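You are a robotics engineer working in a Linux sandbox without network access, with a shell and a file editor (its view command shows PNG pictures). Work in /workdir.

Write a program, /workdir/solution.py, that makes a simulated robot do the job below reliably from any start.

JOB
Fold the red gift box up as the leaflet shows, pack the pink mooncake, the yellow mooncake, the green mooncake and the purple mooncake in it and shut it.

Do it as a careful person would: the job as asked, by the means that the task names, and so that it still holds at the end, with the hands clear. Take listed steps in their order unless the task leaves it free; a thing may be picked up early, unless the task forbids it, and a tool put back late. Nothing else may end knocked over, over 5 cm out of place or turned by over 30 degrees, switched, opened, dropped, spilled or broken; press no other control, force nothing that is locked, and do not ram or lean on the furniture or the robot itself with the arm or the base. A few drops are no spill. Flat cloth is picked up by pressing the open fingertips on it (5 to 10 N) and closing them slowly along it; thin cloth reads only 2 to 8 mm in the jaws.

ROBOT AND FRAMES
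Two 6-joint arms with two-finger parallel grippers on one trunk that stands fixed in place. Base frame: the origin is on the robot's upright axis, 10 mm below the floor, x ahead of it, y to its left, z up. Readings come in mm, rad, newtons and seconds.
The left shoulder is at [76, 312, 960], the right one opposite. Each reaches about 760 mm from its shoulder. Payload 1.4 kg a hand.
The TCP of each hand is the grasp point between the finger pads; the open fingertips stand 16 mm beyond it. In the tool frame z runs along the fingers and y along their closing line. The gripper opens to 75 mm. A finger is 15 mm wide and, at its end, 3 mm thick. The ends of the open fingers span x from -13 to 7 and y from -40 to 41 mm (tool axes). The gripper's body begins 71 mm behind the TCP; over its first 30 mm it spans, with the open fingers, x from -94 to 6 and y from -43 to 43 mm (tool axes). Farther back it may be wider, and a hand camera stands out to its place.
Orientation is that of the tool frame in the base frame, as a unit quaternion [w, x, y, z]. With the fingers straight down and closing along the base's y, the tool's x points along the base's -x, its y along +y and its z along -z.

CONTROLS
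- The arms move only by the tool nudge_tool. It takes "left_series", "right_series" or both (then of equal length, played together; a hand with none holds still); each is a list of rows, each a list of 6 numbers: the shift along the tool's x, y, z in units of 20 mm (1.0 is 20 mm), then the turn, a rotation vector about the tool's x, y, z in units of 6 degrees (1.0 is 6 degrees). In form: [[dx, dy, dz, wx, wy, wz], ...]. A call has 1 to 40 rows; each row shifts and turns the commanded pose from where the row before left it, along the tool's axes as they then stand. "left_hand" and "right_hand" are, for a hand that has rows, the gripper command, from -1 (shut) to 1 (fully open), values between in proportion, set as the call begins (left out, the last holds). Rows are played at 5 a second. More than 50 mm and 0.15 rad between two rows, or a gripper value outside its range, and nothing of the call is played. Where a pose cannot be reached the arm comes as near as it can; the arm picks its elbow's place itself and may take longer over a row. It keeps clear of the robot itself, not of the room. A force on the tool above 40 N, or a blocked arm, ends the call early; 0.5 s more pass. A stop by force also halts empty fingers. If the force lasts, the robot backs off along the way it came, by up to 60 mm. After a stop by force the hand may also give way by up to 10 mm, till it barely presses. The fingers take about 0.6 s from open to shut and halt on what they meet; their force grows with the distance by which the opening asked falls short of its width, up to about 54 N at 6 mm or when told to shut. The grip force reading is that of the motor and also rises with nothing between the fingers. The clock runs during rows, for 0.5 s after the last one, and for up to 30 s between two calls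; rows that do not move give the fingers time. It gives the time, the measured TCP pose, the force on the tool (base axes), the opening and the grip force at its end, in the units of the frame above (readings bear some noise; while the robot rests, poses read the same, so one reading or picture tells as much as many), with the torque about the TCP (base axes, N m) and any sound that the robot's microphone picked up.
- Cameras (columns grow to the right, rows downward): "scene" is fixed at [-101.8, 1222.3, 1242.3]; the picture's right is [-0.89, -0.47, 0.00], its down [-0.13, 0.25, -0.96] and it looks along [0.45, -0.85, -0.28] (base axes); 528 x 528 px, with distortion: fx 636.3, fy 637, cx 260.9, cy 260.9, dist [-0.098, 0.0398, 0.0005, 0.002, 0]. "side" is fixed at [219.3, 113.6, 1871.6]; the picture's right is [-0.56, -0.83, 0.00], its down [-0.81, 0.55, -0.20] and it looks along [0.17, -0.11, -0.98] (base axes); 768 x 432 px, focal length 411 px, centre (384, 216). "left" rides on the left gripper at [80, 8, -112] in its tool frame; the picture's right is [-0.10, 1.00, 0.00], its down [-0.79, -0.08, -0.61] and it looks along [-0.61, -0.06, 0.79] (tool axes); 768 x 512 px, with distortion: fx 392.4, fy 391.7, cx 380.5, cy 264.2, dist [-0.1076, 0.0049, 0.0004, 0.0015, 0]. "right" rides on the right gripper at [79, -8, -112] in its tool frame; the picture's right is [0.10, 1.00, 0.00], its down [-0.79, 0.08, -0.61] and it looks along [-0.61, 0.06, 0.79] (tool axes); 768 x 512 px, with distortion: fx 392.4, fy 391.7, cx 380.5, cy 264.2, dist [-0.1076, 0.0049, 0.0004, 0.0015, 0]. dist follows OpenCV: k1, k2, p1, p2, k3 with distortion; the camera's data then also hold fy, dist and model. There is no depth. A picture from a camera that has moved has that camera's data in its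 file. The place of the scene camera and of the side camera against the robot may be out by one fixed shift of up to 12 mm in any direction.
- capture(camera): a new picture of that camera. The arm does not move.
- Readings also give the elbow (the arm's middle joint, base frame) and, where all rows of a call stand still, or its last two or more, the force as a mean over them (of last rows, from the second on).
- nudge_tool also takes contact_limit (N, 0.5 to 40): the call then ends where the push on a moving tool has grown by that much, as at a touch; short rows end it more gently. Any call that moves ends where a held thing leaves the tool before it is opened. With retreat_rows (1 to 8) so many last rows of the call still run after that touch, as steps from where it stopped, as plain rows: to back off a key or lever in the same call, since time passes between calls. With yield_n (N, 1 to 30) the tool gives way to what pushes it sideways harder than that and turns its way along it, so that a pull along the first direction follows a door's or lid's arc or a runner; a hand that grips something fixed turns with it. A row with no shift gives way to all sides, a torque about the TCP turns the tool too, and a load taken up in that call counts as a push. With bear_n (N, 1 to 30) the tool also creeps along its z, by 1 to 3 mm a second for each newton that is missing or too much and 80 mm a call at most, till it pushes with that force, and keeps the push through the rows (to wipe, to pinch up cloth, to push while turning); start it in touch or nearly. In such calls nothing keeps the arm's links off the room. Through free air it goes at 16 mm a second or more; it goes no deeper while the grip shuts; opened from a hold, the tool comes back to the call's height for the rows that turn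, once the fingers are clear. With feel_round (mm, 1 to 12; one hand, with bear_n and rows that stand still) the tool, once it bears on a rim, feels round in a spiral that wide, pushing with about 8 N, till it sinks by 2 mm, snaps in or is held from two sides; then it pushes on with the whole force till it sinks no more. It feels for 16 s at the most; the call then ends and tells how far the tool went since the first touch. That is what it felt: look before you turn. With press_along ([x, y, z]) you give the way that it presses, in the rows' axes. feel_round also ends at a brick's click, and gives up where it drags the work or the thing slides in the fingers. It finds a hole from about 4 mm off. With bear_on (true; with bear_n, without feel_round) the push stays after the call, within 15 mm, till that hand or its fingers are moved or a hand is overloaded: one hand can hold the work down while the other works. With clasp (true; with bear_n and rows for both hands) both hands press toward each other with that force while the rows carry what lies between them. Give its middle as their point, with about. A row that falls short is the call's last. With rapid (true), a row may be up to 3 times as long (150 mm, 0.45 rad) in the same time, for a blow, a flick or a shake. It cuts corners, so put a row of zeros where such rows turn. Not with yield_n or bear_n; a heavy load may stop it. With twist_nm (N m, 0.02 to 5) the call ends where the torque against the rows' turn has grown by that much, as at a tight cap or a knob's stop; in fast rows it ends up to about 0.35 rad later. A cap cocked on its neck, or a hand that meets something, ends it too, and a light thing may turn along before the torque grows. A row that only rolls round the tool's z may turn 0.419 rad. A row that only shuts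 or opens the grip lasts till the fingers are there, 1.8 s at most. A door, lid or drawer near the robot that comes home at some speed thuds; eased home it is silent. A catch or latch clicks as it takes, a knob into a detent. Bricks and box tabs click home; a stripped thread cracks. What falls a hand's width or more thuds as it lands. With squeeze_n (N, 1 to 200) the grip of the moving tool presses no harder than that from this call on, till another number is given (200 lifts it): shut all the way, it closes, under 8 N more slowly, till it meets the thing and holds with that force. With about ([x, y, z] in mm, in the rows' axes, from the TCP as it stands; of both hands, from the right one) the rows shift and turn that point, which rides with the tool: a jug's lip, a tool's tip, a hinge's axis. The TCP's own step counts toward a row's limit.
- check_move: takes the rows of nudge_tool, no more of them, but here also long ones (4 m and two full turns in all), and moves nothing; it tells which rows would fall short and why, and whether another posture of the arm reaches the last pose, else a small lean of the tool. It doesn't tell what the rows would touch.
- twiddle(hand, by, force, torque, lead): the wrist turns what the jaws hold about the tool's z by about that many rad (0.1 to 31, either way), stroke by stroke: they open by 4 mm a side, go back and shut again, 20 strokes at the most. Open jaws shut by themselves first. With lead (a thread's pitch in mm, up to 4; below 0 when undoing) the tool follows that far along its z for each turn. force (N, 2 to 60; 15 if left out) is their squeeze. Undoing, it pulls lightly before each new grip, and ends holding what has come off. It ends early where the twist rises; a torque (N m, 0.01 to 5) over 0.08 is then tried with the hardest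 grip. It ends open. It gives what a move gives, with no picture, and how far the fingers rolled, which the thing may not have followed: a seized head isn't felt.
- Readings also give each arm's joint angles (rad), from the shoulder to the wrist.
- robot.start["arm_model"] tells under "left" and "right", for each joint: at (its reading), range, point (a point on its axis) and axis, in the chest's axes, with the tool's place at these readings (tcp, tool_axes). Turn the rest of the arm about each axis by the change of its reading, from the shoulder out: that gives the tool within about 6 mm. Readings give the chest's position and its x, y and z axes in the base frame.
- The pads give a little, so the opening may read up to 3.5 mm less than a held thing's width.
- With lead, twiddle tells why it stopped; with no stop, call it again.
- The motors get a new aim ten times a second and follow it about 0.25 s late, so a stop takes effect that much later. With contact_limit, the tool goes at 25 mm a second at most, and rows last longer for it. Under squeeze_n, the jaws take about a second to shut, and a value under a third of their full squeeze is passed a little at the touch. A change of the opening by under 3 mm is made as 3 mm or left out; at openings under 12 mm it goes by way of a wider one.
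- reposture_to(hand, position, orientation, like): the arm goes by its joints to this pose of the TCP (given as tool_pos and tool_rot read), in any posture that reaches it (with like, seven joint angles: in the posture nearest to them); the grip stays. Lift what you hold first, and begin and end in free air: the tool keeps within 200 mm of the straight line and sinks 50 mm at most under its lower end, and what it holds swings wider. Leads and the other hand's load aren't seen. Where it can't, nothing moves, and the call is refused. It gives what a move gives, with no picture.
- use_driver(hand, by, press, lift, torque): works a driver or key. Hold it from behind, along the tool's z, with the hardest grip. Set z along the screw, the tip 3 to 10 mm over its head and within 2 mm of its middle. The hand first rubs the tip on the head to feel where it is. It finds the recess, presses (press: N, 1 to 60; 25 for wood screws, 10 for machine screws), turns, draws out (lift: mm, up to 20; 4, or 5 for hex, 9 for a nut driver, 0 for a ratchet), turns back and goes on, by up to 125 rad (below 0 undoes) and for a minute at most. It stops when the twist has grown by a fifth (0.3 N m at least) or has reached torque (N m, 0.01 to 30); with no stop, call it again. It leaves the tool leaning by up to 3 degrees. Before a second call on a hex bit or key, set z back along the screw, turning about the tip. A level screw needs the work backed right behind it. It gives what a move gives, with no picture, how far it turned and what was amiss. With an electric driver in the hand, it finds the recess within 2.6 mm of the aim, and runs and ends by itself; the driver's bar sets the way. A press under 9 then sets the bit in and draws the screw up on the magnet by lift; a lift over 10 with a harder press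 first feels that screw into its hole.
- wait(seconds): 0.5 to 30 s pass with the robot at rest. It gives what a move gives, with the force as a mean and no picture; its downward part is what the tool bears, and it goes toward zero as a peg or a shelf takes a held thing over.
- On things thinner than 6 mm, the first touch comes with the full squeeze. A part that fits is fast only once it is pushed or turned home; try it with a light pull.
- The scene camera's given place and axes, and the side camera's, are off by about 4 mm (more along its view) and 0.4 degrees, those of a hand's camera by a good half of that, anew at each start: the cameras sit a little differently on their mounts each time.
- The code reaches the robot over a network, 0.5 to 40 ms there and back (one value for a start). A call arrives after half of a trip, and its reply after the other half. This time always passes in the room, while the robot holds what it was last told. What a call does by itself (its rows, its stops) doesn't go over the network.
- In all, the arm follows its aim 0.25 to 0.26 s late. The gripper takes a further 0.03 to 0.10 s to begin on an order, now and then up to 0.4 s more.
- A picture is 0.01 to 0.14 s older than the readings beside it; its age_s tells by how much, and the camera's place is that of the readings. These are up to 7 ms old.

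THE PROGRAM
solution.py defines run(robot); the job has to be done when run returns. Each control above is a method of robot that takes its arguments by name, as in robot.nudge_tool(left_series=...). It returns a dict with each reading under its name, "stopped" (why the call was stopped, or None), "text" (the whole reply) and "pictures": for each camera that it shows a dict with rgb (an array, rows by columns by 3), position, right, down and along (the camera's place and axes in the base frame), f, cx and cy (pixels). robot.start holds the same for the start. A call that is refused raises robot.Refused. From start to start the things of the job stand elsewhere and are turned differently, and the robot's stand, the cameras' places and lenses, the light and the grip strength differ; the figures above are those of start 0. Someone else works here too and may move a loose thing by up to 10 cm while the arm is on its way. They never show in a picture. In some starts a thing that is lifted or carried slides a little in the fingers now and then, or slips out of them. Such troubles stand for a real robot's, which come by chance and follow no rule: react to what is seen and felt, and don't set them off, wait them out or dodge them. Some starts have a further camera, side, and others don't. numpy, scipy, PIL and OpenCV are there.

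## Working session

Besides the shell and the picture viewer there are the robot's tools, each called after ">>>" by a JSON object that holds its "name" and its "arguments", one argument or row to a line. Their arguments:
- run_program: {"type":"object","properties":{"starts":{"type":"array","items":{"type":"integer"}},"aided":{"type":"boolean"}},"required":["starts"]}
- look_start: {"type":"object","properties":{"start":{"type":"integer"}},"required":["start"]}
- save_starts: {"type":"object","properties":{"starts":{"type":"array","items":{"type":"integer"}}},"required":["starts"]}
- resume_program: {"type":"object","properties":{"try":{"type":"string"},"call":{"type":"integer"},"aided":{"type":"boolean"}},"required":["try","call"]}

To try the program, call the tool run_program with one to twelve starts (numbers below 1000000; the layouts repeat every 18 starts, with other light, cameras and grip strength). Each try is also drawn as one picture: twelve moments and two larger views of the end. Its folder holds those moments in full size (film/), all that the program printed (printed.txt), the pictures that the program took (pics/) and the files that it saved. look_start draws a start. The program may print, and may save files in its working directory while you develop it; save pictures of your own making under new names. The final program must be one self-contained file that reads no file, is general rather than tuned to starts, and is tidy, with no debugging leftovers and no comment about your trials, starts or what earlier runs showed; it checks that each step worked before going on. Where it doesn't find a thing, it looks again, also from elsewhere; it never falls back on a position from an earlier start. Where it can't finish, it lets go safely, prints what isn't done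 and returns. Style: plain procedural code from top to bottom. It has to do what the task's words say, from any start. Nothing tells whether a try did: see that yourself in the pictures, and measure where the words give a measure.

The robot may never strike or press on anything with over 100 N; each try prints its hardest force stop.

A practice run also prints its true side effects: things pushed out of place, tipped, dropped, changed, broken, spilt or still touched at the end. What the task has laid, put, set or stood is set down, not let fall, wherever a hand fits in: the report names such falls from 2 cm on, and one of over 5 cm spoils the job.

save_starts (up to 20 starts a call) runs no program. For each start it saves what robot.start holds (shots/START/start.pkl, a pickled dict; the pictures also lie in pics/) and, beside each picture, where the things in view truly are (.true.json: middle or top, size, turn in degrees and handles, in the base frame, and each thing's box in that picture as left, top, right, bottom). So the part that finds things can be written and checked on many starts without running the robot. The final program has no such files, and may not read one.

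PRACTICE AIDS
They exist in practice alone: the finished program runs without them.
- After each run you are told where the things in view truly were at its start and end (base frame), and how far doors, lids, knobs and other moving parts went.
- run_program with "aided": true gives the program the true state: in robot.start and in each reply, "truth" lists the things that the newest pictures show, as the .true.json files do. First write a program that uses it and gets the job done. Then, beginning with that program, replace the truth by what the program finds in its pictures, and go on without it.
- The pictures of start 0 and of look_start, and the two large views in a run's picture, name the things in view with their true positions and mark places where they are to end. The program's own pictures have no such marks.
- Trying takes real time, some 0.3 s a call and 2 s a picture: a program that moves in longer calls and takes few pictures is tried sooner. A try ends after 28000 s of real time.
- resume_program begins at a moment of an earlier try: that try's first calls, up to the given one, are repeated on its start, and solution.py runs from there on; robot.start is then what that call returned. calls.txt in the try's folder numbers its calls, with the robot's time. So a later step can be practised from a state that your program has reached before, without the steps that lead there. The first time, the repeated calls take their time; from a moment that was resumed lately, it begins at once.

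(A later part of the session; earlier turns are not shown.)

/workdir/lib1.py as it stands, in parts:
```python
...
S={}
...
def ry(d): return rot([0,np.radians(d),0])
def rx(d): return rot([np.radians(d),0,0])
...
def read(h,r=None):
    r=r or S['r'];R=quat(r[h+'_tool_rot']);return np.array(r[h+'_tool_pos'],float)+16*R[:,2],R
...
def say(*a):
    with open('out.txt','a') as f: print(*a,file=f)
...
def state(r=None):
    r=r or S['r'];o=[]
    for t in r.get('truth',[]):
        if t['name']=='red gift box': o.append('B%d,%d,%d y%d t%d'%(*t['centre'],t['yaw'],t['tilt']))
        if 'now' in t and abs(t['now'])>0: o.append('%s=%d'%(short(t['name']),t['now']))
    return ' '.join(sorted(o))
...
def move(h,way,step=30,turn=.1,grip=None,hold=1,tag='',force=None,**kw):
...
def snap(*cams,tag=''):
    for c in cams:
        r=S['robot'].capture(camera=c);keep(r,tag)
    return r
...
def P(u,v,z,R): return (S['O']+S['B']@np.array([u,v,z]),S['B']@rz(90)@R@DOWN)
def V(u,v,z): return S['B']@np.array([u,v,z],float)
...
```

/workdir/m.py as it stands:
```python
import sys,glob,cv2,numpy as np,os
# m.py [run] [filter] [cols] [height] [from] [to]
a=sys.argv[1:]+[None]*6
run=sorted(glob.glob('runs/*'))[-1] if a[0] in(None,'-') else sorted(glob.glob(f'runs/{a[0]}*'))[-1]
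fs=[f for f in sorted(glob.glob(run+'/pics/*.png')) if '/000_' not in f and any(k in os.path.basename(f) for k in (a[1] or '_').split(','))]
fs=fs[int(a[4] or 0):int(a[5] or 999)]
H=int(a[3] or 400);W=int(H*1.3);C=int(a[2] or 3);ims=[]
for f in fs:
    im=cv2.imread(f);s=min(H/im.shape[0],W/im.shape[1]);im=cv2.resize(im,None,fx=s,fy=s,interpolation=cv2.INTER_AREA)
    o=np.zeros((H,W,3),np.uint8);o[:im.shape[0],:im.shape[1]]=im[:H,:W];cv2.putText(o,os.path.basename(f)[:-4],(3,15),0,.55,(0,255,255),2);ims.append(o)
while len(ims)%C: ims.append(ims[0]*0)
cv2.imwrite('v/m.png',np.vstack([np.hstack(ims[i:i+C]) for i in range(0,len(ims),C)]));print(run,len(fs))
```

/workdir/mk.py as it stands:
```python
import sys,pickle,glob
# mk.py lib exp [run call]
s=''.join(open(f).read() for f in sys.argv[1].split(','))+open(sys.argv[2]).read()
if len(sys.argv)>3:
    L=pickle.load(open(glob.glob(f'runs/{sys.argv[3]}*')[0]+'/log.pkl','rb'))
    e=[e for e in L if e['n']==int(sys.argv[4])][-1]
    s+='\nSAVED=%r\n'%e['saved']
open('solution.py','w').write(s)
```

>>> {"name": "resume_program", "arguments": {
  "try": "004_start2",
  "call": 5,
  "aided": true
}}

```text
start 2: the program ran to its end; ended at 83 s after 45 calls; force stops 0; side effects: giftbox is still touched; picture: runs/005_start2/film.png
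truly, at the start (base frame, mm): red gift box middle [308.0, 19.0, 747.0], turned -83.0 degrees; pink mooncake middle [507.0, -232.0, 758.0], turned -104.0 degrees; red gift box inside top [312.0, 19.0, 749.0], turned -83.0 degrees; yellow mooncake middle [612.0, -121.0, 758.0], turned -147.0 degrees; green mooncake middle [393.0, 332.0, 758.0], turned -173.0 degrees; purple mooncake middle [520.0, 343.0, 758.0], turned 131.0 degrees; red gift box right wall top middle [326.0, -130.0, 747.0], turned to 0.0 degrees (shut 90.0, open 0.0); red gift box right outer wall middle [322.0, -98.0, 747.0], turned to 0.0 degrees (shut 90.0, open 0.0); red gift box right inner wall middle [330.0, -161.0, 747.0], turned to 0.0 degrees (shut 90.0, open 0.0); red gift box left inner wall middle [285.0, 199.0, 747.0], turned to 0.0 degrees (shut 90.0, open 0.0); red gift box left wall top middle [289.0, 168.0, 747.0], turned to 0.0 degrees (shut 90.0, open 0.0); red gift box right front ear middle [231.0, -105.0, 747.0], turned to -0.0 degrees (shut 90.0, open 0.0); red gift box left back ear middle [385.0, 143.0, 747.0], turned to 0.0 degrees (shut 90.0, open 0.0); red gift box left outer wall middle [293.0, 136.0, 747.0], turned to 0.0 degrees (shut 90.0, open 0.0); red gift box right back ear middle [413.0, -82.0, 747.0], turned to 0.0 degrees (shut 90.0, open 0.0); red gift box front wall middle [216.0, 7.0, 747.0], turned to 0.0 degrees (shut 90.0, open 0.0)
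truly, at the end (base frame, mm): red gift box middle [307.0, 19.0, 747.0], turned -83.0 degrees; pink mooncake middle [507.0, -232.0, 758.0], turned -104.0 degrees; red gift box inside top [311.0, 19.0, 749.0], turned -83.0 degrees; yellow mooncake middle [612.0, -121.0, 758.0], turned -147.0 degrees; green mooncake middle [393.0, 332.0, 758.0], turned -173.0 degrees; purple mooncake middle [520.0, 343.0, 758.0], turned 131.0 degrees; red gift box left outer wall middle [293.0, 135.0, 747.0], turned to 0.0 degrees (shut 90.0, open 0.0); red gift box right inner wall middle [330.0, -162.0, 749.0], turned to 1.1 degrees (shut 90.0, open 0.0); red gift box left wall top middle [289.0, 167.0, 747.0], turned to -0.0 degrees (shut 90.0, open 0.0); red gift box right wall top middle [326.0, -130.0, 748.0], turned to 1.0 degrees (shut 90.0, open 0.0); red gift box left back ear middle [384.0, 143.0, 747.0], turned to 0.0 degrees (shut 90.0, open 0.0); red gift box left front ear middle [202.0, 120.0, 747.0], turned to 0.0 degrees (shut 90.0, open 0.0); red gift box right outer wall middle [322.0, -98.0, 748.0], turned to 0.3 degrees (shut 90.0, open 0.0); red gift box back wall middle [400.0, 30.0, 747.0], turned to 0.0 degrees (shut 90.0, open 0.0); red gift box front wall middle [216.0, 7.0, 747.0], turned to 0.0 degrees (shut 90.0, open 0.0); red gift box left inner wall middle [285.0, 199.0, 747.0], turned to -0.0 degrees (shut 90.0, open 0.0)
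truly, parts that move: red gift box right wall top turns from 90 (shut) to 0 (open) degrees: 0 at the start, 0 to 2.8 on the way, 1 at the end; red gift box right outer wall turns from 90 (shut) to 0 (open) degrees: 0 at the start, 0 to 4.8 on the way, 0.3 at the end; red gift box right inner wall turns from 90 (shut) to 0 (open) degrees: 0 at the start, 0 to 2.5 on the way, 1.1 at the end; red gift box left inner wall turns from 90 (shut) to 0 (open) degrees: 0 at the start, 0 to 0 on the way, -0 at the end; red gift box left wall top turns from 90 (shut) to 0 (open) degrees: 0 at the start, 0 to 0 on the way, -0 at the end; red gift box right front ear turns from 90 (shut) to 0 (open) degrees: -0 at the start, -0 to -0 on the way, -0 at the end; red gift box left back ear turns from 90 (shut) to 0 (open) degrees: 0 at the start, 0 to 0 on the way, 0 at the end; red gift box left outer wall turns from 90 (shut) to 0 (open) degrees: 0 at the start, 0 to 0 on the way, 0 at the end
```

```bash
cd /workdir; ./o
```

```text
runs/005_start2
closed10
6  r (220 0 30) e (-1.0 -1.9 -2.1) F (-0 0 -0) g0.0   B308,19,747 y-83 t0
7  r (217 -0 -8) e (1.2 -0.7 6.4) F (2 -0 7) g0.0   B308,19,747 y-83 t0
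8  r (207 -0 -2) e (0.6 4.0 2.1) F (1 -1 0) g0.0   B308,19,747 y-83 t0
9  r (207 -0 -2) e (-2.1 4.4 2.3) F (5 -2 1) g0.0   B308,19,747 y-83 t0
10  r (207 -0 1) e (-2.1 3.8 -0.2) F (4 -0 -2) g0.0   B308,19,747 y-83 t0 ROW=0
11  r (207 -0 4) e (-1.9 3.9 -0.9) F (3 0 -1) g0.0   B308,19,747 y-83 t0 ROW=1 RWT=0
12  r (207 -0 8) e (-2.0 3.7 -1.8) F (2 1 -2) g0.0   B308,19,747 y-83 t0 RIW=0 ROW=2 RWT=0
13  r (207 -0 14) e (-11.0 0.5 -0.6) F (0 -0 -1) g0.0   B308,19,747 y-83 t0 RIW=1 ROW=0 RWT=1
14  r (222 -0 30) e (-0.2 -1.0 -2.3) F (-1 -1 -1) g0.0   B308,19,747 y-83 t0 RIW=1 ROW=0 RWT=1
closed0
15  r (220 0 30) e (-0.1 -0.0 -0.3) F (1 -2 0) g0.0   B308,19,747 y-83 t0 RIW=1 ROW=0 RWT=1
16  r (217 -0 -8) e (1.2 1.0 6.7) F (1 -0 7) g0.0   B308,19,747 y-83 t0 RIW=1 ROW=0 RWT=1
17  r (207 -0 -2) e (4.6 -0.1 1.2) F (1 -3 1) g0.0   B308,19,747 y-83 t0 RIW=1 ROW=0 RWT=1
18  r (207 -0 -2) e (-2.2 -0.2 1.4) F (4 -4 1) g0.0   B308,19,747 y-83 t0 RIW=1 ROW=0 RWT=1
19  r (207 -0 2) e (-1.7 0.5 -1.1) F (4 1 -2) g0.0   B308,19,747 y-83 t0 RIW=1 ROW=0 RWT=1
20  r (207 -0 5) e (-1.9 0.2 -1.4) F (3 -0 -2) g0.0   B308,19,747 y-83 t0 RIW=1 ROW=1 RWT=1
21  r (207 -0 9) e (-2.2 0.3 -1.5) F (3 -1 -2) g0.0   B308,19,747 y-83 t0 RIW=1 ROW=3 RWT=1
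22  r (207 -0 15) e (-2.8 0.4 -1.8) F (2 -0 -2) g0.0   B308,19,747 y-83 t0 RIW=2 ROW=4 RWT=2
23  r (222 -0 30) e (1.0 -0.5 -1.7) F (-1 -0 -1) g0.0   B308,19,747 y-83 t0 RIW=1 ROW=0 RWT=1
open10
24  r (181 0 37) e (1.6 1.3 -1.1) F (1 1 -1) g74.8   B308,19,747 y-83 t0 RIW=1 ROW=0 RWT=1
25  r (178 0 -1) e (0.7 -0.3 7.7) F (1 -0 8) g74.8   B308,19,747 y-83 t0 RIW=1 ROW=0 RWT=1
26  r (168 0 6) e (1.5 0.3 1.4) F (3 -3 1) g74.8   B308,19,747 y-83 t0 RIW=1 ROW=0 RWT=1
27  r (168 0 6) e (-3.9 0.1 1.9) F (3 -2 2) g75.0   B308,19,747 y-83 t0 RIW=1 ROW=0 RWT=1
28  r (168 0 9) e (-3.6 0.5 -0.8) F (3 -0 -2) g75.0   B308,19,747 y-83 t0 RIW=1 ROW=0 RWT=1
29  r (168 0 12) e (-3.5 0.4 -1.4) F (3 1 -2) g75.0   B308,19,747 y-83 t0 RIW=1 ROW=1 RWT=1
30  r (168 0 16) e (-3.6 0.7 -1.5) F (3 1 -1) g75.0   B308,19,747 y-83 t0 RIW=1 ROW=3 RWT=1
31  r (168 0 22) e (-3.9 0.7 -1.2) F (3 -1 -2) g75.0   B308,19,747 y-83 t0 RIW=2 ROW=4 RWT=2
32  r (183 0 37) e (-3.2 -1.6 -1.1) F (-0 -1 -2) g74.8   B308,19,747 y-83 t0 RIW=1 RWT=1
open25
33  r (184 0 46) e (2.4 0.5 -1.8) F (-0 -0 1) g74.8   B308,19,747 y-83 t0 RIW=1 RWT=1
34  r (181 -0 8) e (1.2 0.3 7.0) F (4 -0 7) g74.8   B308,19,747 y-83 t0 RIW=1 RWT=1
35  r (171 -0 14) e (1.0 2.8 2.0) F (-1 -1 0) g74.8   B308,19,747 y-83 t0 RIW=1 RWT=1
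36  r (171 -0 14) e (-1.7 3.0 2.4) F (5 -2 -0) g75.0   B308,19,747 y-83 t0 RIW=1 RWT=0
37  r (171 -0 18) e (-1.6 2.6 -0.6) F (4 -1 -1) g75.0   B308,19,747 y-83 t0 RIW=1 ROW=0 RWT=0
38  r (171 -0 21) e (-1.5 2.5 -2.0) F (5 0 -1) g75.0   B308,19,747 y-83 t0 RIW=1 ROW=0 RWT=0
39  r (171 -0 25) e (-1.7 2.3 -1.3) F (5 -1 -2) g75.0   B308,19,747 y-83 t0 RIW=1 ROW=2 RWT=1
40  r (171 -0 31) e (-2.2 2.5 -1.6) F (3 -0 -1) g75.0   B308,19,747 y-83 t0 RIW=2 ROW=4 RWT=2
41  r (186 -0 46) e (-2.7 0.2 0.1) F (-0 -1 -2) g74.8   B308,19,747 y-83 t0 RIW=1 RWT=1
open45
42  r (191 0 57) e (1.7 2.2 -1.6) F (-1 -3 1) g74.8   B308,19,747 y-83 t0 RIW=1 RWT=1
43  r (188 0 19) e (0.5 1.2 5.0) F (3 -0 6) g74.8   B308,19,747 y-83 t0 RIW=1 RWT=1
44  r (178 0 23) e (4.3 3.8 1.5) F (4 1 2) g74.8   B308,19,747 y-83 t0 RIW=1 RWT=1
45  r (178 0 23) e (-0.2 3.4 2.2) F (7 1 2) g74.8   B308,19,747 y-83 t0 RIW=1 RWT=0
46  r (178 0 27) e (-0.4 2.9 -0.9) F (7 2 -1) g75.0   B308,19,747 y-83 t0 RIW=1 RWT=0
47  r (178 0 30) e (-0.3 2.8 -2.7) F (5 1 -2) g75.0   B308,19,747 y-83 t0 RIW=1 ROW=0 RWT=0
48  r (178 0 34) e (-0.4 3.0 -1.8) F (5 1 -2) g75.0   B307,19,747 y-83 t0 RIW=1 ROW=2 RWT=1
49  r (178 0 40) e (-0.7 3.0 -2.5) F (5 -1 -2) g75.0   B307,19,747 y-83 t0 RIW=2 ROW=3 RWT=2
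50  r (193 0 57) e (0.7 1.1 -1.8) F (-1 0 -1) g74.8   B307,19,747 y-83 t0 RIW=1 ROW=0 RWT=1
```

```bash
cd /workdir; cat > exp/e5.py <<'E'
def main(robot):
    h='right';du=-7
    def Q(u,v,z,t): return P(u+du,v,z-1,rx(t))
    def at():
        return S['B'].T@(read(h)[0]-S['O'])
    v=85
    move(h,[Q(160,v,30,0),Q(153,v,15,0)],grip=-1)
    move(h,[Q(153,v,-6,0)],step=4)
    z=at()[2]+1
    move(h,[Q(153,v,z-.5,0),Q(145,v,z-.5,0)],step=2,force=V(-5,0,0))
    arc=lambda a,r,t:Q(85+r*np.cos(np.radians(a)),v,1+r*np.sin(np.radians(a)),t)
    move(h,[arc(5,60,0),arc(10,60,0)],step=3)
    move(h,[arc(a,60,0) for a in (15,20,25,30)],step=5)
    move(h,[Q(125,v,30,10)],step=5,force=(0,0,0))
    snap('right')
    for u,t in ((110,25),(88,30),(70,30),(50,30),(35,30)):
        move(h,[Q(u,v,35 if u>40 else 20,t)],step=12)
        move(h,[Q(u+50,v,40,t)],step=20)
    snap('right','scene')
    move(h,[Q(220,v,40,0),Q(220,0,20,0)]);v=0
    move(h,[Q(220,v,-6,0)],step=4)
    z=at()[2]+1
    move(h,[Q(220,v,z-.5,0),Q(212,v,z-.5,0)],step=2,force=V(-5,0,0))
    move(h,[arc(a,127-a*.1,a) for a in (2,4,8,12,16,20,25,30,35,40,45,50)],step=12)
    snap('right')
    move(h,[Q(120,v,45,60)],step=10,force=(0,0,0))
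    for u,t in ((90,45),(70,35),(50,30)):
        move(h,[Q(u,v,40,t)],step=12)
        move(h,[Q(u+50,v,30,50)],step=20)
    move(h,[],hold=20)
    snap('right','scene')
E
python3 mk.py lib1.py exp/e5.py 004 5
```

```text
(no output)
```

>>> {"name": "resume_program", "arguments": {
  "try": "004_start2",
  "call": 5,
  "aided": true
}}

```text
start 2: the program ran to its end; ended at 63 s after 34 calls; force stops 0; side effects: giftbox is still touched; picture: runs/006_start2/film.png
truly, at the start (base frame, mm): red gift box middle [308.0, 19.0, 747.0], turned -83.0 degrees; pink mooncake middle [507.0, -232.0, 758.0], turned -104.0 degrees; red gift box inside top [312.0, 19.0, 749.0], turned -83.0 degrees; yellow mooncake middle [612.0, -121.0, 758.0], turned -147.0 degrees; green mooncake middle [393.0, 332.0, 758.0], turned -173.0 degrees; purple mooncake middle [520.0, 343.0, 758.0], turned 131.0 degrees; red gift box right wall top middle [326.0, -130.0, 747.0], turned to 0.0 degrees (shut 90.0, open 0.0); red gift box right outer wall middle [322.0, -98.0, 747.0], turned to 0.0 degrees (shut 90.0, open 0.0); red gift box right inner wall middle [330.0, -161.0, 747.0], turned to 0.0 degrees (shut 90.0, open 0.0); red gift box left inner wall middle [285.0, 199.0, 747.0], turned to 0.0 degrees (shut 90.0, open 0.0); red gift box left wall top middle [289.0, 168.0, 747.0], turned to 0.0 degrees (shut 90.0, open 0.0); red gift box right front ear middle [231.0, -105.0, 747.0], turned to -0.0 degrees (shut 90.0, open 0.0); red gift box left back ear middle [385.0, 143.0, 747.0], turned to 0.0 degrees (shut 90.0, open 0.0); red gift box left outer wall middle [293.0, 136.0, 747.0], turned to 0.0 degrees (shut 90.0, open 0.0); red gift box right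 back ear middle [413.0, -82.0, 747.0], turned to 0.0 degrees (shut 90.0, open 0.0); red gift box front wall middle [216.0, 7.0, 747.0], turned to 0.0 degrees (shut 90.0, open 0.0)
truly, at the end (base frame, mm): red gift box middle [308.0, 19.0, 747.0], turned -83.0 degrees; pink mooncake middle [507.0, -232.0, 758.0], turned -104.0 degrees; red gift box inside top [312.0, 19.0, 749.0], turned -83.0 degrees; yellow mooncake middle [612.0, -121.0, 758.0], turned -147.0 degrees; green mooncake middle [393.0, 332.0, 758.0], turned -173.0 degrees; purple mooncake middle [520.0, 343.0, 758.0], turned 131.0 degrees; red gift box right outer wall middle [322.0, -98.0, 747.0], turned to -0.0 degrees (shut 90.0, open 0.0); red gift box right wall top middle [326.0, -130.0, 747.0], turned to 0.8 degrees (shut 90.0, open 0.0); red gift box left outer wall middle [293.0, 135.0, 747.0], turned to 0.0 degrees (shut 90.0, open 0.0); red gift box right inner wall middle [330.0, -162.0, 748.0], turned to 1.0 degrees (shut 90.0, open 0.0); red gift box left wall top middle [289.0, 167.0, 747.0], turned to -0.0 degrees (shut 90.0, open 0.0); red gift box right back ear middle [413.0, -83.0, 747.0], turned to -0.0 degrees (shut 90.0, open 0.0); red gift box right front ear middle [231.0, -105.0, 747.0], turned to -0.0 degrees (shut 90.0, open 0.0); red gift box left back ear middle [385.0, 143.0, 747.0], turned to 0.0 degrees (shut 90.0, open 0.0); red gift box left front ear middle [202.0, 120.0, 747.0], turned to 0.0 degrees (shut 90.0, open 0.0); red gift box back wall middle [400.0, 30.0, 747.0], turned to 0.0 degrees (shut 90.0, open 0.0)
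truly, parts that move: red gift box right wall top turns from 90 (shut) to 0 (open) degrees: 0 at the start, 0 to 0.8 on the way, 0.8 at the end; red gift box right outer wall turns from 90 (shut) to 0 (open) degrees: 0 at the start, 0 to 0 on the way, -0 at the end; red gift box right inner wall turns from 90 (shut) to 0 (open) degrees: 0 at the start, 0 to 1 on the way, 1 at the end; red gift box left inner wall turns from 90 (shut) to 0 (open) degrees: 0 at the start, 0 to 0 on the way, -0 at the end; red gift box left wall top turns from 90 (shut) to 0 (open) degrees: 0 at the start, 0 to 0 on the way, -0 at the end; red gift box right front ear turns from 90 (shut) to 0 (open) degrees: -0 at the start, -0 to -0 on the way, -0 at the end; red gift box left back ear turns from 90 (shut) to 0 (open) degrees: 0 at the start, 0 to 0 on the way, 0 at the end; red gift box left outer wall turns from 90 (shut) to 0 (open) degrees: 0 at the start, 0 to 0 on the way, 0 at the end
```

```bash
cd /workdir; ./o;  python3 m.py - _ 3 360
```

```text
runs/006_start2
6  r (146 85 14) e (-1.3 1.7 -1.7) F (1 -3 2) g0.0   B308,19,747 y-83 t0
7  r (146 85 -7) e (-1.1 0.4 6.6) F (1 -0 6) g0.0   B308,19,747 y-83 t0
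8  r (138 85 -1) e (-14.2 1.1 4.5) F (1 -1 0) g0.0   B308,19,747 y-83 t0
9  r (137 85 10) e (-13.3 1.2 -3.1) F (1 0 -2) g0.0   B308,19,747 y-83 t0
10  r (130 85 30) e (-13.8 0.4 -3.5) F (1 -0 -1) g0.0   B308,19,747 y-83 t0
11  r (118 85 29) e (1.6 -1.9 -5.3) F (-1 3 -0) g0.0   B308,19,747 y-83 t0
13  r (103 85 34) e (3.2 -1.0 -5.6) F (-1 3 -1) g0.0   B308,19,747 y-83 t0
14  r (153 85 39) e (2.0 -1.7 -5.6) F (-1 2 -2) g0.0   B308,19,747 y-83 t0
15  r (81 85 34) e (1.0 0.1 1.1) F (1 -3 0) g0.0   B308,19,747 y-83 t0
16  r (131 85 39) e (2.3 -0.9 -4.0) F (-1 3 -0) g0.0   B308,19,747 y-83 t0
17  r (63 85 34) e (-0.3 -1.2 0.2) F (2 -3 1) g0.0   B308,19,747 y-83 t0
18  r (113 85 39) e (1.7 -1.4 -5.3) F (-1 3 -1) g0.0   B308,19,747 y-83 t0
19  r (43 85 34) e (-0.5 -0.6 0.8) F (1 -4 0) g0.0   B308,19,747 y-83 t0
20  r (93 85 39) e (2.2 -0.8 -4.2) F (-1 2 -1) g0.0   B308,19,747 y-83 t0
21  r (28 85 19) e (-0.4 -0.9 0.2) F (2 -2 2) g0.0   B308,19,747 y-83 t0
22  r (78 85 39) e (1.6 -1.3 -4.1) F (-1 3 -1) g0.0   B308,19,747 y-83 t0
25  r (213 0 19) e (0.8 -2.1 -1.6) F (-0 3 -2) g0.0   B308,19,747 y-83 t0
26  r (213 0 -7) e (-0.1 -0.2 5.8) F (1 -0 7) g0.0   B308,19,747 y-83 t0
27  r (205 -0 -2) e (-0.8 1.8 2.2) F (4 -2 2) g0.0   B308,19,747 y-83 t0
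28  r (156 -0 93) e (-7.2 -1.1 1.5) F (-1 -3 1) g0.0   B308,19,747 y-83 t0 RIW=1 RWT=0
30  r (113 0 44) e (1.0 -0.8 -1.6) F (1 0 2) g0.0   B308,19,747 y-83 t0 RIW=1 RWT=0
31  r (83 0 39) e (-0.7 -1.4 -1.4) F (0 0 -2) g0.0   B308,19,747 y-83 t0 RIW=1 RWT=0
32  r (133 0 29) e (2.2 1.4 -1.2) F (-1 -2 1) g0.0   B308,19,747 y-83 t0 RIW=1 RWT=0
33  r (63 -0 39) e (-0.4 -1.8 -2.2) F (-0 -0 -2) g0.0   B308,19,747 y-83 t0 RIW=1 RWT=0
34  r (113 0 29) e (2.1 -0.1 -2.8) F (-0 0 1) g0.0   B308,19,747 y-83 t0 RIW=1 RWT=0
35  r (43 0 39) e (-0.8 -0.4 -1.8) F (1 -1 -0) g0.0   B308,19,747 y-83 t0 RWT=0
36  r (93 -0 29) e (2.4 0.5 -3.2) F (0 -0 2) g0.0   B308,19,747 y-83 t0 RIW=1 RWT=0
37  r (93 -0 29) e (1.4 0.6 -2.0) F (-1 1 1) g0.0   B308,19,747 y-83 t0 RIW=1 RWT=0
runs/006_start2 6
```

View /workdir/v/m.png

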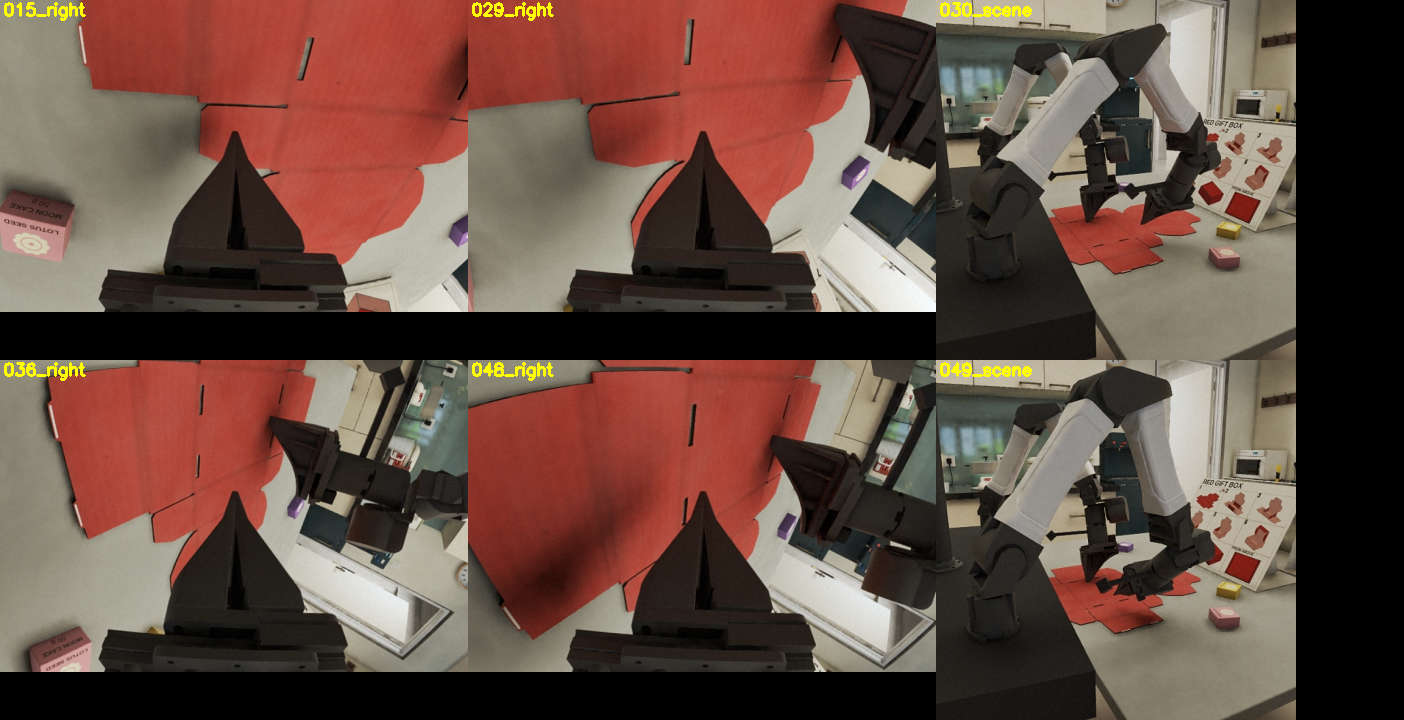

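```bash
cd /workdir; cat > exp/e5.py <<'E'
def main(robot):
    h='right';du=-7;off=np.array([0,-15.,0]);G=-.2
    def Q(u,v,z,t):
        p,R=P(u+du,v,z-1,rx(t));return p-R@off,R
    def at():
        p,R=read(h);return S['B'].T@(p+R@off-S['O'])
    v=85;t=30
    move(h,[Q(160,v,30,t),Q(153,v,15,t)],grip=G)
    move(h,[Q(153,v,-6,t)],step=4)
    z=at()[2]+1
    move(h,[Q(153,v,z-1,t),Q(145,v,z-1,t)],step=2,force=V(-6,0,-3))
    arc=lambda a,r,t:Q(85+r*np.cos(np.radians(a)),v,1+r*np.sin(np.radians(a)),t)
    move(h,[arc(5,60,t),arc(15,60,t)],step=3,force=V(-5,0,0))
    move(h,[arc(a,60,t+a-15) for a in (20,25,30,35,40)],step=5)
    move(h,[arc(45,45,50)],step=5,force=(0,0,0))
    snap('right')
    for a in (60,90,120):
        move(h,[arc(a,45,90-a)],step=12)
        move(h,[arc(a-10,45,100-a)],step=12,grip=1,hold=2)
        move(h,[],grip=G,hold=1)
    move(h,[arc(110,90,0)],step=20)
    move(h,[Q(220,v,80,t),Q(220,0,15,t)]);v=0
    move(h,[Q(220,v,-6,t)],step=4)
    z=at()[2]+1
    move(h,[Q(220,v,z-1,t),Q(212,v,z-1,t)],step=2,force=V(-6,0,-3))
    move(h,[arc(8,127,t)],step=3,force=V(-5,0,0))
    move(h,[arc(a,127-a*.1,t+a-8) for a in (12,16,20,25,30)],step=8)
    move(h,[arc(35,105,50)],step=8,force=(0,0,0))
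    snap('right')
    for a in (60,90):
        move(h,[arc(a-15,105,95-a),arc(a,105,80-a)],step=12)
        move(h,[arc(a-10,105,90-a)],step=12,grip=1,hold=2)
        move(h,[],grip=G,hold=1)
    move(h,[arc(80,160,10)],step=20)
    move(h,[],hold=20)
    snap('right','scene')
E
python3 mk.py lib1.py exp/e5.py 004 5
```

```text
(no output)
```

>>> {"name": "resume_program", "arguments": {
  "try": "004_start2",
  "call": 5,
  "aided": true
}}

```text
start 2: the program ran to its end; ended at 65 s after 34 calls; force stops 0; side effects: giftbox is still touched; picture: runs/007_start2/film.png
truly, at the start (base frame, mm): red gift box middle [308.0, 19.0, 747.0], turned -83.0 degrees; pink mooncake middle [507.0, -232.0, 758.0], turned -104.0 degrees; red gift box inside top [312.0, 19.0, 749.0], turned -83.0 degrees; yellow mooncake middle [612.0, -121.0, 758.0], turned -147.0 degrees; green mooncake middle [393.0, 332.0, 758.0], turned -173.0 degrees; purple mooncake middle [520.0, 343.0, 758.0], turned 131.0 degrees; red gift box right wall top middle [326.0, -130.0, 747.0], turned to 0.0 degrees (shut 90.0, open 0.0); red gift box right outer wall middle [322.0, -98.0, 747.0], turned to 0.0 degrees (shut 90.0, open 0.0); red gift box right inner wall middle [330.0, -161.0, 747.0], turned to 0.0 degrees (shut 90.0, open 0.0); red gift box left inner wall middle [285.0, 199.0, 747.0], turned to 0.0 degrees (shut 90.0, open 0.0); red gift box left wall top middle [289.0, 168.0, 747.0], turned to 0.0 degrees (shut 90.0, open 0.0); red gift box right front ear middle [231.0, -105.0, 747.0], turned to -0.0 degrees (shut 90.0, open 0.0); red gift box left back ear middle [385.0, 143.0, 747.0], turned to 0.0 degrees (shut 90.0, open 0.0); red gift box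 left outer wall middle [293.0, 136.0, 747.0], turned to 0.0 degrees (shut 90.0, open 0.0); red gift box right back ear middle [413.0, -82.0, 747.0], turned to 0.0 degrees (shut 90.0, open 0.0); red gift box front wall middle [216.0, 7.0, 747.0], turned to 0.0 degrees (shut 90.0, open 0.0)
truly, at the end (base frame, mm): red gift box middle [308.0, 19.0, 747.0], turned -83.0 degrees; pink mooncake middle [507.0, -232.0, 758.0], turned -104.0 degrees; red gift box inside top [312.0, 19.0, 749.0], turned -83.0 degrees; yellow mooncake middle [612.0, -121.0, 758.0], turned -147.0 degrees; green mooncake middle [393.0, 332.0, 758.0], turned -173.0 degrees; purple mooncake middle [520.0, 343.0, 758.0], turned 131.0 degrees; red gift box left outer wall middle [293.0, 135.0, 747.0], turned to 0.0 degrees (shut 90.0, open 0.0); red gift box left wall top middle [289.0, 167.0, 747.0], turned to -0.0 degrees (shut 90.0, open 0.0); red gift box left back ear middle [384.0, 143.0, 747.0], turned to 0.0 degrees (shut 90.0, open 0.0); red gift box left front ear middle [202.0, 120.0, 747.0], turned to 0.0 degrees (shut 90.0, open 0.0); red gift box back wall middle [400.0, 30.0, 747.0], turned to 0.0 degrees (shut 90.0, open 0.0); red gift box front wall middle [216.0, 7.0, 747.0], turned to 0.0 degrees (shut 90.0, open 0.0); red gift box left inner wall middle [285.0, 199.0, 747.0], turned to -0.0 degrees (shut 90.0, open 0.0); red gift box right outer wall middle [322.0, -98.0, 748.0], turned to 0.3 degrees (shut 90.0, open 0.0); red gift box right wall top middle [326.0, -130.0, 748.0], turned to 1.0 degrees (shut 90.0, open 0.0); red gift box right inner wall middle [330.0, -162.0, 749.0], turned to 1.2 degrees (shut 90.0, open 0.0)
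truly, parts that move: red gift box right wall top turns from 90 (shut) to 0 (open) degrees: 0 at the start, 0 to 1 on the way, 1 at the end; red gift box right outer wall turns from 90 (shut) to 0 (open) degrees: 0 at the start, 0 to 0.3 on the way, 0.3 at the end; red gift box right inner wall turns from 90 (shut) to 0 (open) degrees: 0 at the start, 0 to 1.2 on the way, 1.2 at the end; red gift box left inner wall turns from 90 (shut) to 0 (open) degrees: 0 at the start, 0 to 0 on the way, -0 at the end; red gift box left wall top turns from 90 (shut) to 0 (open) degrees: 0 at the start, 0 to 0 on the way, -0 at the end; red gift box right front ear turns from 90 (shut) to 0 (open) degrees: -0 at the start, -0 to -0 on the way, -0 at the end; red gift box left back ear turns from 90 (shut) to 0 (open) degrees: 0 at the start, 0 to 0 on the way, 0 at the end; red gift box left outer wall turns from 90 (shut) to 0 (open) degrees: 0 at the start, 0 to 0 on the way, 0 at the end
```

```bash
cd /workdir; ./o;  python3 m.py - _ 4 360
```

```text
runs/007_start2
6  r (133 85 22) e (0.5 -4.1 -2.0) F (-0 -0 2) g30.0   B308,19,747 y-83 t0
7  r (133 85 0) e (-0.6 0.1 5.8) F (2 -1 4) g30.0   B308,19,747 y-83 t0
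8  r (125 85 5) e (-2.1 -0.9 1.9) F (4 -2 1) g30.2   B308,19,747 y-83 t0
9  r (123 85 23) e (-11.5 -3.8 -2.4) F (1 -0 -2) g30.0   B308,19,747 y-83 t0 RBE=0
10  r (115 85 51) e (-10.1 -4.3 2.5) F (-0 -1 0) g30.0   B308,19,747 y-83 t0 RBE=0
11  r (100 85 43) e (-0.0 -3.0 -4.0) F (0 3 -1) g30.0   B308,19,747 y-83 t0 RBE=0
13  r (88 85 46) e (-0.6 -3.6 -4.2) F (1 1 -1) g30.0   B308,19,747 y-83 t0 RBE=0
14  r (95 85 44) e (2.7 1.6 -0.5) F (0 0 1) g75.0   B308,19,747 y-83 t0 RBE=0
15  r (95 85 44) e (2.7 1.4 -1.5) F (-1 0 1) g30.4   B308,19,747 y-83 t0 RBE=0
16  r (63 85 45) e (-2.9 -0.4 2.2) F (2 -4 -0) g30.4   B308,19,747 y-83 t0 RBE=0
17  r (71 85 47) e (3.4 0.2 -3.9) F (-1 3 -1) g75.0   B308,19,747 y-83 t0 RBE=0
18  r (71 85 47) e (2.3 -0.1 -3.5) F (-2 1 -0) g30.4   B308,19,747 y-83 t0 RBE=0
IK 16.711160796791656 (0.77 1.42 0.33 1.54 1.90 0.70)
IK 91.7258084554132 (0.80 1.33 0.53 1.43 1.97 0.75)
19  r (43 85 31) e (-14.0 17.3 -5.9) F (1 -1 -0) g30.4   B308,19,747 y-83 t0 RBE=0
IK 23.39386627266315 (0.78 1.45 0.26 1.54 1.91 0.70)
20  r (49 85 37) e (1.5 4.4 -10.1) F (-3 4 0) g75.0   B308,19,747 y-83 t0 RBE=0
21  r (49 85 37) e (2.3 3.1 -10.3) F (0 -2 -1) g30.4   B308,19,747 y-83 t0 RBE=0
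22  r (32 85 85) e (2.8 1.7 -5.8) F (-3 4 0) g30.4   B308,19,747 y-83 t0 RBE=0
23  r (200 0 22) e (3.8 -2.1 -2.6) F (0 1 -2) g30.4   B308,19,747 y-83 t0
24  r (200 0 0) e (3.2 0.6 4.5) F (2 0 6) g30.4   B308,19,747 y-83 t0
25  r (192 -0 4) e (-0.7 1.2 2.7) F (4 0 2) g30.8   B308,19,747 y-83 t0
26  r (191 0 25) e (-10.3 -1.5 0.8) F (1 -1 -2) g30.4   B308,19,747 y-83 t0 RIW=1 ROW=0 RWT=1
27  r (176 0 74) e (-5.3 1.9 2.4) F (-1 -2 0) g30.4   B308,19,747 y-83 t0 RIW=1 ROW=0 RWT=1
28  r (154 -0 72) e (1.6 1.3 -1.9) F (1 2 -2) g30.4   B308,19,747 y-83 t0 RIW=1 ROW=0 RWT=1
30  r (116 0 96) e (1.1 0.8 -3.3) F (1 -2 0) g30.4   B308,19,747 y-83 t0 RIW=1 ROW=0 RWT=1
31  r (133 0 88) e (3.4 2.2 -3.0) F (0 -0 1) g75.0   B308,19,747 y-83 t0 RIW=1 ROW=0 RWT=1
32  r (133 0 88) e (3.4 2.2 -3.0) F (-0 -0 1) g29.6   B308,19,747 y-83 t0 RIW=1 ROW=0 RWT=1
33  r (63 -0 102) e (0.9 2.0 0.1) F (3 -3 -0) g29.6   B308,19,747 y-83 t0 RBE=0 ROW=0 RWT=1
34  r (81 -0 103) e (3.8 3.9 -3.3) F (-1 2 -1) g75.0   B308,19,747 y-83 t0 RIW=1 ROW=0 RWT=1
35  r (81 -0 103) e (3.8 3.7 -3.6) F (-2 3 0) g30.0   B308,19,747 y-83 t0 RIW=1 ROW=0 RWT=1
36  r (91 0 160) e (5.0 3.3 -2.1) F (-1 -1 -2) g30.0   B308,19,747 y-83 t0 RIW=1 ROW=0 RWT=1
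37  r (91 0 160) e (4.8 2.2 -1.6) F (-0 -2 -1) g30.0   B308,19,747 y-83 t0 RIW=1 ROW=0 RWT=1
runs/007_start2 4
```

View /workdir/v/m.png

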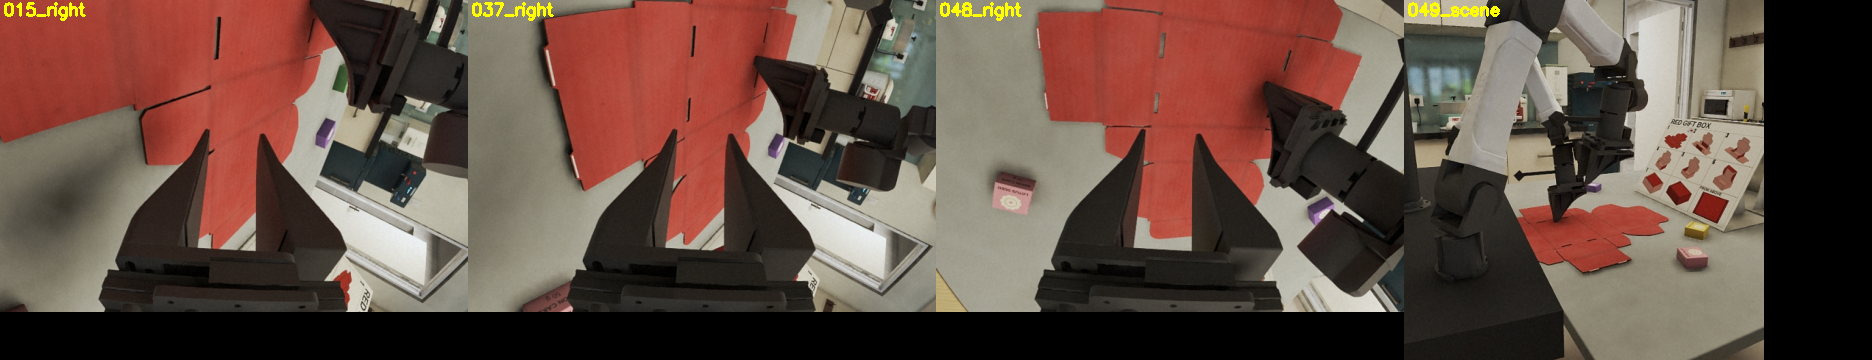

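```bash
cd /workdir; sed -i "s/o.append('%s=%d'%(short(t\['name'\]),t\['now'\]))/o.append('%s=%.3g'%(short(t['name']),t['now']))/" lib1.py; cat > exp/e4.py <<'E'
def trial(name,RR,off,grip,F=6,step=1.5):
    def Q(u,z):
        p,R=P(u,85,z,RR);return p-R@np.array(off,float),R
    def at():
        p,R=read('right');return S['B'].T@(p+R@np.array(off,float)-S['O'])
    say(name,F,step)
    move('right',[Q(146,18),Q(146,10),Q(146,3),Q(146,-2),Q(146,-6)],grip=grip,force=(0,0,0))
    z=at()[2]
    move('right',[Q(138,z)],step=2,force=V(-F,0,-1))
    for d in (4,9,16): move('right',[Q(138-d*d/120,z+d)],step=step,hold=0)
    move('right',[Q(160,z+16)],step=10,force=(0,0,0),hold=0)
def main(robot):
    move('right',[P(160,85,30,rx(10))])
    trial('closed0',rx(0),(0,2,0),-1,9)
    trial('closed10',rx(10),(0,2,0),-1,9)
    trial('open10',rx(10),(0,-30,0),.6,9)
    trial('open10',rx(10),(0,-30,0),.6,9,4)
    trial('open20',rx(20),(0,-30,0),.6,9)
    trial('open10p',rx(10)@ry(-20),(0,-30,0),.6,9)
    trial('open10',rx(10),(0,-30,0),.6,5)
E
python3 mk.py lib1.py exp/e4.py 004 5
```

```text
(no output)
```

>>> {"name": "resume_program", "arguments": {
  "try": "004_start2",
  "call": 5,
  "aided": true
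}}

```text
start 2: the program ran to its end; ended at 72 s after 43 calls; force stops 0; side effects: giftbox is still touched; picture: runs/008_start2/film.png
truly, at the start (base frame, mm): red gift box middle [308.0, 19.0, 747.0], turned -83.0 degrees; pink mooncake middle [507.0, -232.0, 758.0], turned -104.0 degrees; red gift box inside top [312.0, 19.0, 749.0], turned -83.0 degrees; yellow mooncake middle [612.0, -121.0, 758.0], turned -147.0 degrees; green mooncake middle [393.0, 332.0, 758.0], turned -173.0 degrees; purple mooncake middle [520.0, 343.0, 758.0], turned 131.0 degrees; red gift box right wall top middle [326.0, -130.0, 747.0], turned to 0.0 degrees (shut 90.0, open 0.0); red gift box right outer wall middle [322.0, -98.0, 747.0], turned to 0.0 degrees (shut 90.0, open 0.0); red gift box right inner wall middle [330.0, -161.0, 747.0], turned to 0.0 degrees (shut 90.0, open 0.0); red gift box left inner wall middle [285.0, 199.0, 747.0], turned to 0.0 degrees (shut 90.0, open 0.0); red gift box left wall top middle [289.0, 168.0, 747.0], turned to 0.0 degrees (shut 90.0, open 0.0); red gift box right front ear middle [231.0, -105.0, 747.0], turned to -0.0 degrees (shut 90.0, open 0.0); red gift box left back ear middle [385.0, 143.0, 747.0], turned to 0.0 degrees (shut 90.0, open 0.0); red gift box left outer wall middle [293.0, 136.0, 747.0], turned to 0.0 degrees (shut 90.0, open 0.0); red gift box right back ear middle [413.0, -82.0, 747.0], turned to 0.0 degrees (shut 90.0, open 0.0); red gift box front wall middle [216.0, 7.0, 747.0], turned to 0.0 degrees (shut 90.0, open 0.0)
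truly, at the end (base frame, mm): red gift box middle [308.0, 19.0, 747.0], turned -83.0 degrees; pink mooncake middle [507.0, -232.0, 758.0], turned -104.0 degrees; red gift box inside top [312.0, 19.0, 749.0], turned -83.0 degrees; yellow mooncake middle [612.0, -121.0, 758.0], turned -147.0 degrees; green mooncake middle [393.0, 332.0, 758.0], turned -173.0 degrees; purple mooncake middle [520.0, 343.0, 758.0], turned 131.0 degrees; red gift box right back ear middle [414.0, -82.0, 747.0], turned to -0.0 degrees (shut 90.0, open 0.0); red gift box left outer wall middle [292.0, 135.0, 747.0], turned to 0.0 degrees (shut 90.0, open 0.0); red gift box left wall top middle [288.0, 167.0, 747.0], turned to -0.0 degrees (shut 90.0, open 0.0); red gift box right wall top middle [327.0, -130.0, 747.0], turned to 0.0 degrees (shut 90.0, open 0.0); red gift box right outer wall middle [323.0, -98.0, 747.0], turned to -0.0 degrees (shut 90.0, open 0.0); red gift box right inner wall middle [332.0, -161.0, 747.0], turned to -0.0 degrees (shut 90.0, open 0.0); red gift box left back ear middle [384.0, 143.0, 747.0], turned to 0.0 degrees (shut 90.0, open 0.0); red gift box left front ear middle [202.0, 119.0, 747.0], turned to 0.0 degrees (shut 90.0, open 0.0); red gift box back wall middle [400.0, 31.0, 747.0], turned to 0.0 degrees (shut 90.0, open 0.0); red gift box right lid wing middle [505.0, -55.0, 747.0], turned to 0.0 degrees (shut 90.0, open 0.0)
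truly, parts that move: red gift box right wall top turns from 90 (shut) to 0 (open) degrees: 0 at the start, 0 to 0 on the way, 0 at the end; red gift box right outer wall turns from 90 (shut) to 0 (open) degrees: 0 at the start, 0 to 0 on the way, -0 at the end; red gift box right inner wall turns from 90 (shut) to 0 (open) degrees: 0 at the start, 0 to 0 on the way, -0 at the end; red gift box left inner wall turns from 90 (shut) to 0 (open) degrees: 0 at the start, 0 to 0 on the way, 0 at the end; red gift box left wall top turns from 90 (shut) to 0 (open) degrees: 0 at the start, 0 to 0 on the way, -0 at the end; red gift box right front ear turns from 90 (shut) to 0 (open) degrees: -0 at the start, -0 to -0 on the way, -0 at the end; red gift box left back ear turns from 90 (shut) to 0 (open) degrees: 0 at the start, 0 to 0 on the way, 0 at the end; red gift box left outer wall turns from 90 (shut) to 0 (open) degrees: 0 at the start, 0 to 0 on the way, 0 at the end
```

```bash
cd /workdir; ./o | sed 's/B308,19,747 y-83 t0//'; for g in egl osmesa; do MUJOCO_GL=$g python3 -c "
import mujoco;print(mujoco.__version__)
m=mujoco.MjModel.from_xml_string('<mujoco><worldbody><geom size=\"1\"/></worldbody></mujoco>');r=mujoco.Renderer(m);print('ok')" 2>&1 | tail -2; done
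```

```text
runs/008_start2
6  r (160 85 30) e (-3.3 1.6 1.4) F (1 -4 0) g0.0   
closed0 9 1.5
7  r (148 85 -6) e (-1.5 -1.3 5.6) F (0 -0 6) g0.0   
8  r (140 85 -0) e (-4.4 0.1 3.5) F (6 -2 -0) g0.0    RBE=1.1
9  r (140 85 4) e (-4.4 0.6 3.2) F (6 0 -1) g0.0    RBE=4.1
10  r (139 85 9) e (-3.9 0.7 -1.6) F (5 0 -1) g0.0    RBE=4.1
11  r (138 85 16) e (-2.9 0.5 -5.0) F (6 1 -1) g0.0    RBE=7.2
12  r (162 85 16) e (2.9 -1.3 -6.3) F (-0 3 -0) g0.0    RBE=0.2
closed10 9 1.5
13  r (148 85 -6) e (0.6 1.3 5.3) F (0 0 4) g0.0    RBE=0.2
14  r (140 85 -1) e (-4.6 -0.3 3.8) F (7 -1 -0) g0.0    RBE=1.3
15  r (140 85 3) e (-4.4 -0.4 1.4) F (7 -2 0) g0.0    RBE=2.5
16  r (139 85 8) e (-3.7 0.0 -2.3) F (6 1 -1) g0.0    RBE=3.8
17  r (138 85 15) e (-2.9 -0.0 -4.7) F (7 1 -2) g0.0    RBE=7.8
18  r (162 85 15) e (-2.4 -0.8 -3.9) F (-1 3 -1) g0.0   
open10 9 1.5
19  r (116 85 -1) e (-1.4 -2.8 6.1) F (1 -0 5) g59.6   
20  r (108 85 5) e (-27.3 0.0 10.0) F (1 -2 -0) g59.6   
21  r (108 85 9) e (-27.8 1.6 6.7) F (1 -1 -0) g59.6   
22  r (108 85 14) e (-27.0 0.7 2.0) F (1 0 -1) g59.6   
23  r (106 85 21) e (-27.0 -0.7 -0.3) F (1 0 -2) g59.6   
24  r (130 85 21) e (-3.1 2.2 -3.1) F (-2 3 -1) g59.6   
open10 9 4
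25  r (116 85 -1) e (-1.6 -2.4 6.6) F (1 -0 5) g59.6   
26  r (108 85 6) e (-27.9 0.8 10.7) F (0 -1 -0) g59.6   
27  r (108 85 10) e (-27.9 0.9 7.0) F (-0 -1 -1) g59.6   
28  r (108 85 15) e (-27.1 0.7 2.3) F (1 -2 -2) g59.6   
29  r (106 85 22) e (-26.8 -0.9 -0.9) F (0 0 -2) g59.6   
30  r (130 85 22) e (-3.9 2.3 -4.3) F (-1 3 -0) g59.6   
open20 9 1.5
31  r (118 85 4) e (1.3 1.1 6.0) F (-0 -0 3) g59.6   
32  r (110 85 10) e (-4.5 -1.0 2.8) F (6 -1 -1) g60.0    RBE=0.3
33  r (110 85 14) e (-4.3 -1.0 -0.2) F (6 0 -1) g60.0    RBE=0.9
34  r (109 85 19) e (-3.9 -0.8 -3.3) F (6 -0 -2) g60.0    RBE=2.6
35  r (108 85 26) e (-13.8 -4.4 -2.3) F (0 -0 -2) g59.6    RBE=0.2
36  r (132 85 26) e (-1.7 -4.0 -2.4) F (-1 3 -0) g59.6    RBE=0.2
open10p 9 1.5
37  r (116 85 -1) e (0.3 -1.6 11.0) F (1 -2 9) g59.6    RBE=0.2
38  r (108 85 10) e (-29.2 0.2 11.7) F (0 -0 -0) g59.6   
39  r (108 85 14) e (-30.4 0.5 8.6) F (1 0 -2) g59.6   
40  r (108 85 19) e (-29.6 0.6 3.9) F (1 0 -2) g59.6   
41  r (106 85 26) e (-29.1 1.7 4.5) F (0 0 -1) g59.6   
42  r (130 85 26) e (-5.1 2.7 -1.4) F (-0 2 -1) g59.6   
open10 5 1.5
43  r (116 85 -1) e (2.0 -1.6 6.3) F (0 -1 4) g59.6   
44  r (108 85 6) e (-16.6 -2.1 6.7) F (1 -0 -0) g59.6   
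45  r (108 85 10) e (-16.4 -1.9 3.0) F (-0 -1 -0) g59.6   
46  r (108 85 15) e (-16.2 -1.9 -0.5) F (0 -2 -0) g59.6   
47  r (106 85 22) e (-14.6 -2.7 -3.6) F (1 -0 -1) g59.6   
48  r (130 85 22) e (-3.4 1.1 -3.8) F (-2 2 -1) g59.6   
                         ^^^^^^^^^^^^^^^^^^^^^^^^^^^^^^
AttributeError: 'NoneType' object has no attribute 'eglQueryString'
                                        ^^^^^^^^^^^^^^^^
AttributeError: 'NoneType' object has no attribute 'glGetError'
```

```bash
cd /workdir; cat > exp/e5.py <<'E'
def main(robot):
    h='right';off=np.array([0,-22.,0]);G=22*2/37.5-1
    def Q(u,v,z,t):
        p,R=P(u,v,z,rx(t));return p-R@off,R
    def at():
        p,R=read(h);return S['B'].T@(p+R@off-S['O'])
    v=85;t=20
    move(h,[Q(155,v,30,t),Q(146,v,15,t)],grip=G)
    move(h,[Q(146,v,-6,t)],step=4)
    z=at()[2]
    move(h,[Q(143,v,z-2,t),Q(126,v,z-2,t)],step=3)
    u,_,z=at()
    move(h,[Q(u,v,z,t)]*2,force=V(-8,0,0))
    arc=lambda a,r,t:Q(u-59+r*np.cos(np.radians(a)),v,z+r*np.sin(np.radians(a)),t)
    move(h,[arc(5,59,t),arc(20,59,t)],step=3)
    move(h,[arc(a,59,t+a-20) for a in (25,30,35,40)],step=5,force=V(-4,0,-2))
    move(h,[arc(50,45,40)],step=5,force=(0,0,0))
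    for a in (60,90,110):
        move(h,[arc(a,45,90-a)],step=12)
        move(h,[arc(a-15,45,105-a)],step=12,grip=1,hold=2)
        move(h,[],grip=G,hold=1)
    move(h,[arc(90,90,0)],step=20)
    move(h,[Q(213,v,80,t),Q(213,0,15,t)]);v=0
    move(h,[Q(213,v,-6,t)],step=4)
    z=at()[2]
    move(h,[Q(210,v,z-2,t),Q(195,v,z-2,t)],step=3)
    u,_,z=at();u+=59-122
    move(h,[arc(0,122,t)]*2+[arc(8,122,t)],step=3,force=V(-8,0,0))
    move(h,[arc(a,122-a*.1,t+a-8) for a in (12,16,20,25,30)],step=8,force=V(-4,0,-2))
    move(h,[arc(35,105,45)],step=8,force=(0,0,0))
    snap('right')
    for a in (60,90):
        move(h,[arc(a-15,105,95-a),arc(a,105,80-a)],step=12)
        move(h,[arc(a-10,105,90-a)],step=12,grip=1,hold=2)
        move(h,[],grip=G,hold=1)
    move(h,[arc(80,160,10)],step=20)
    move(h,[],hold=10)
    snap('scene')
E
python3 mk.py lib1.py exp/e5.py 004 5
```

```text
(no output)
```

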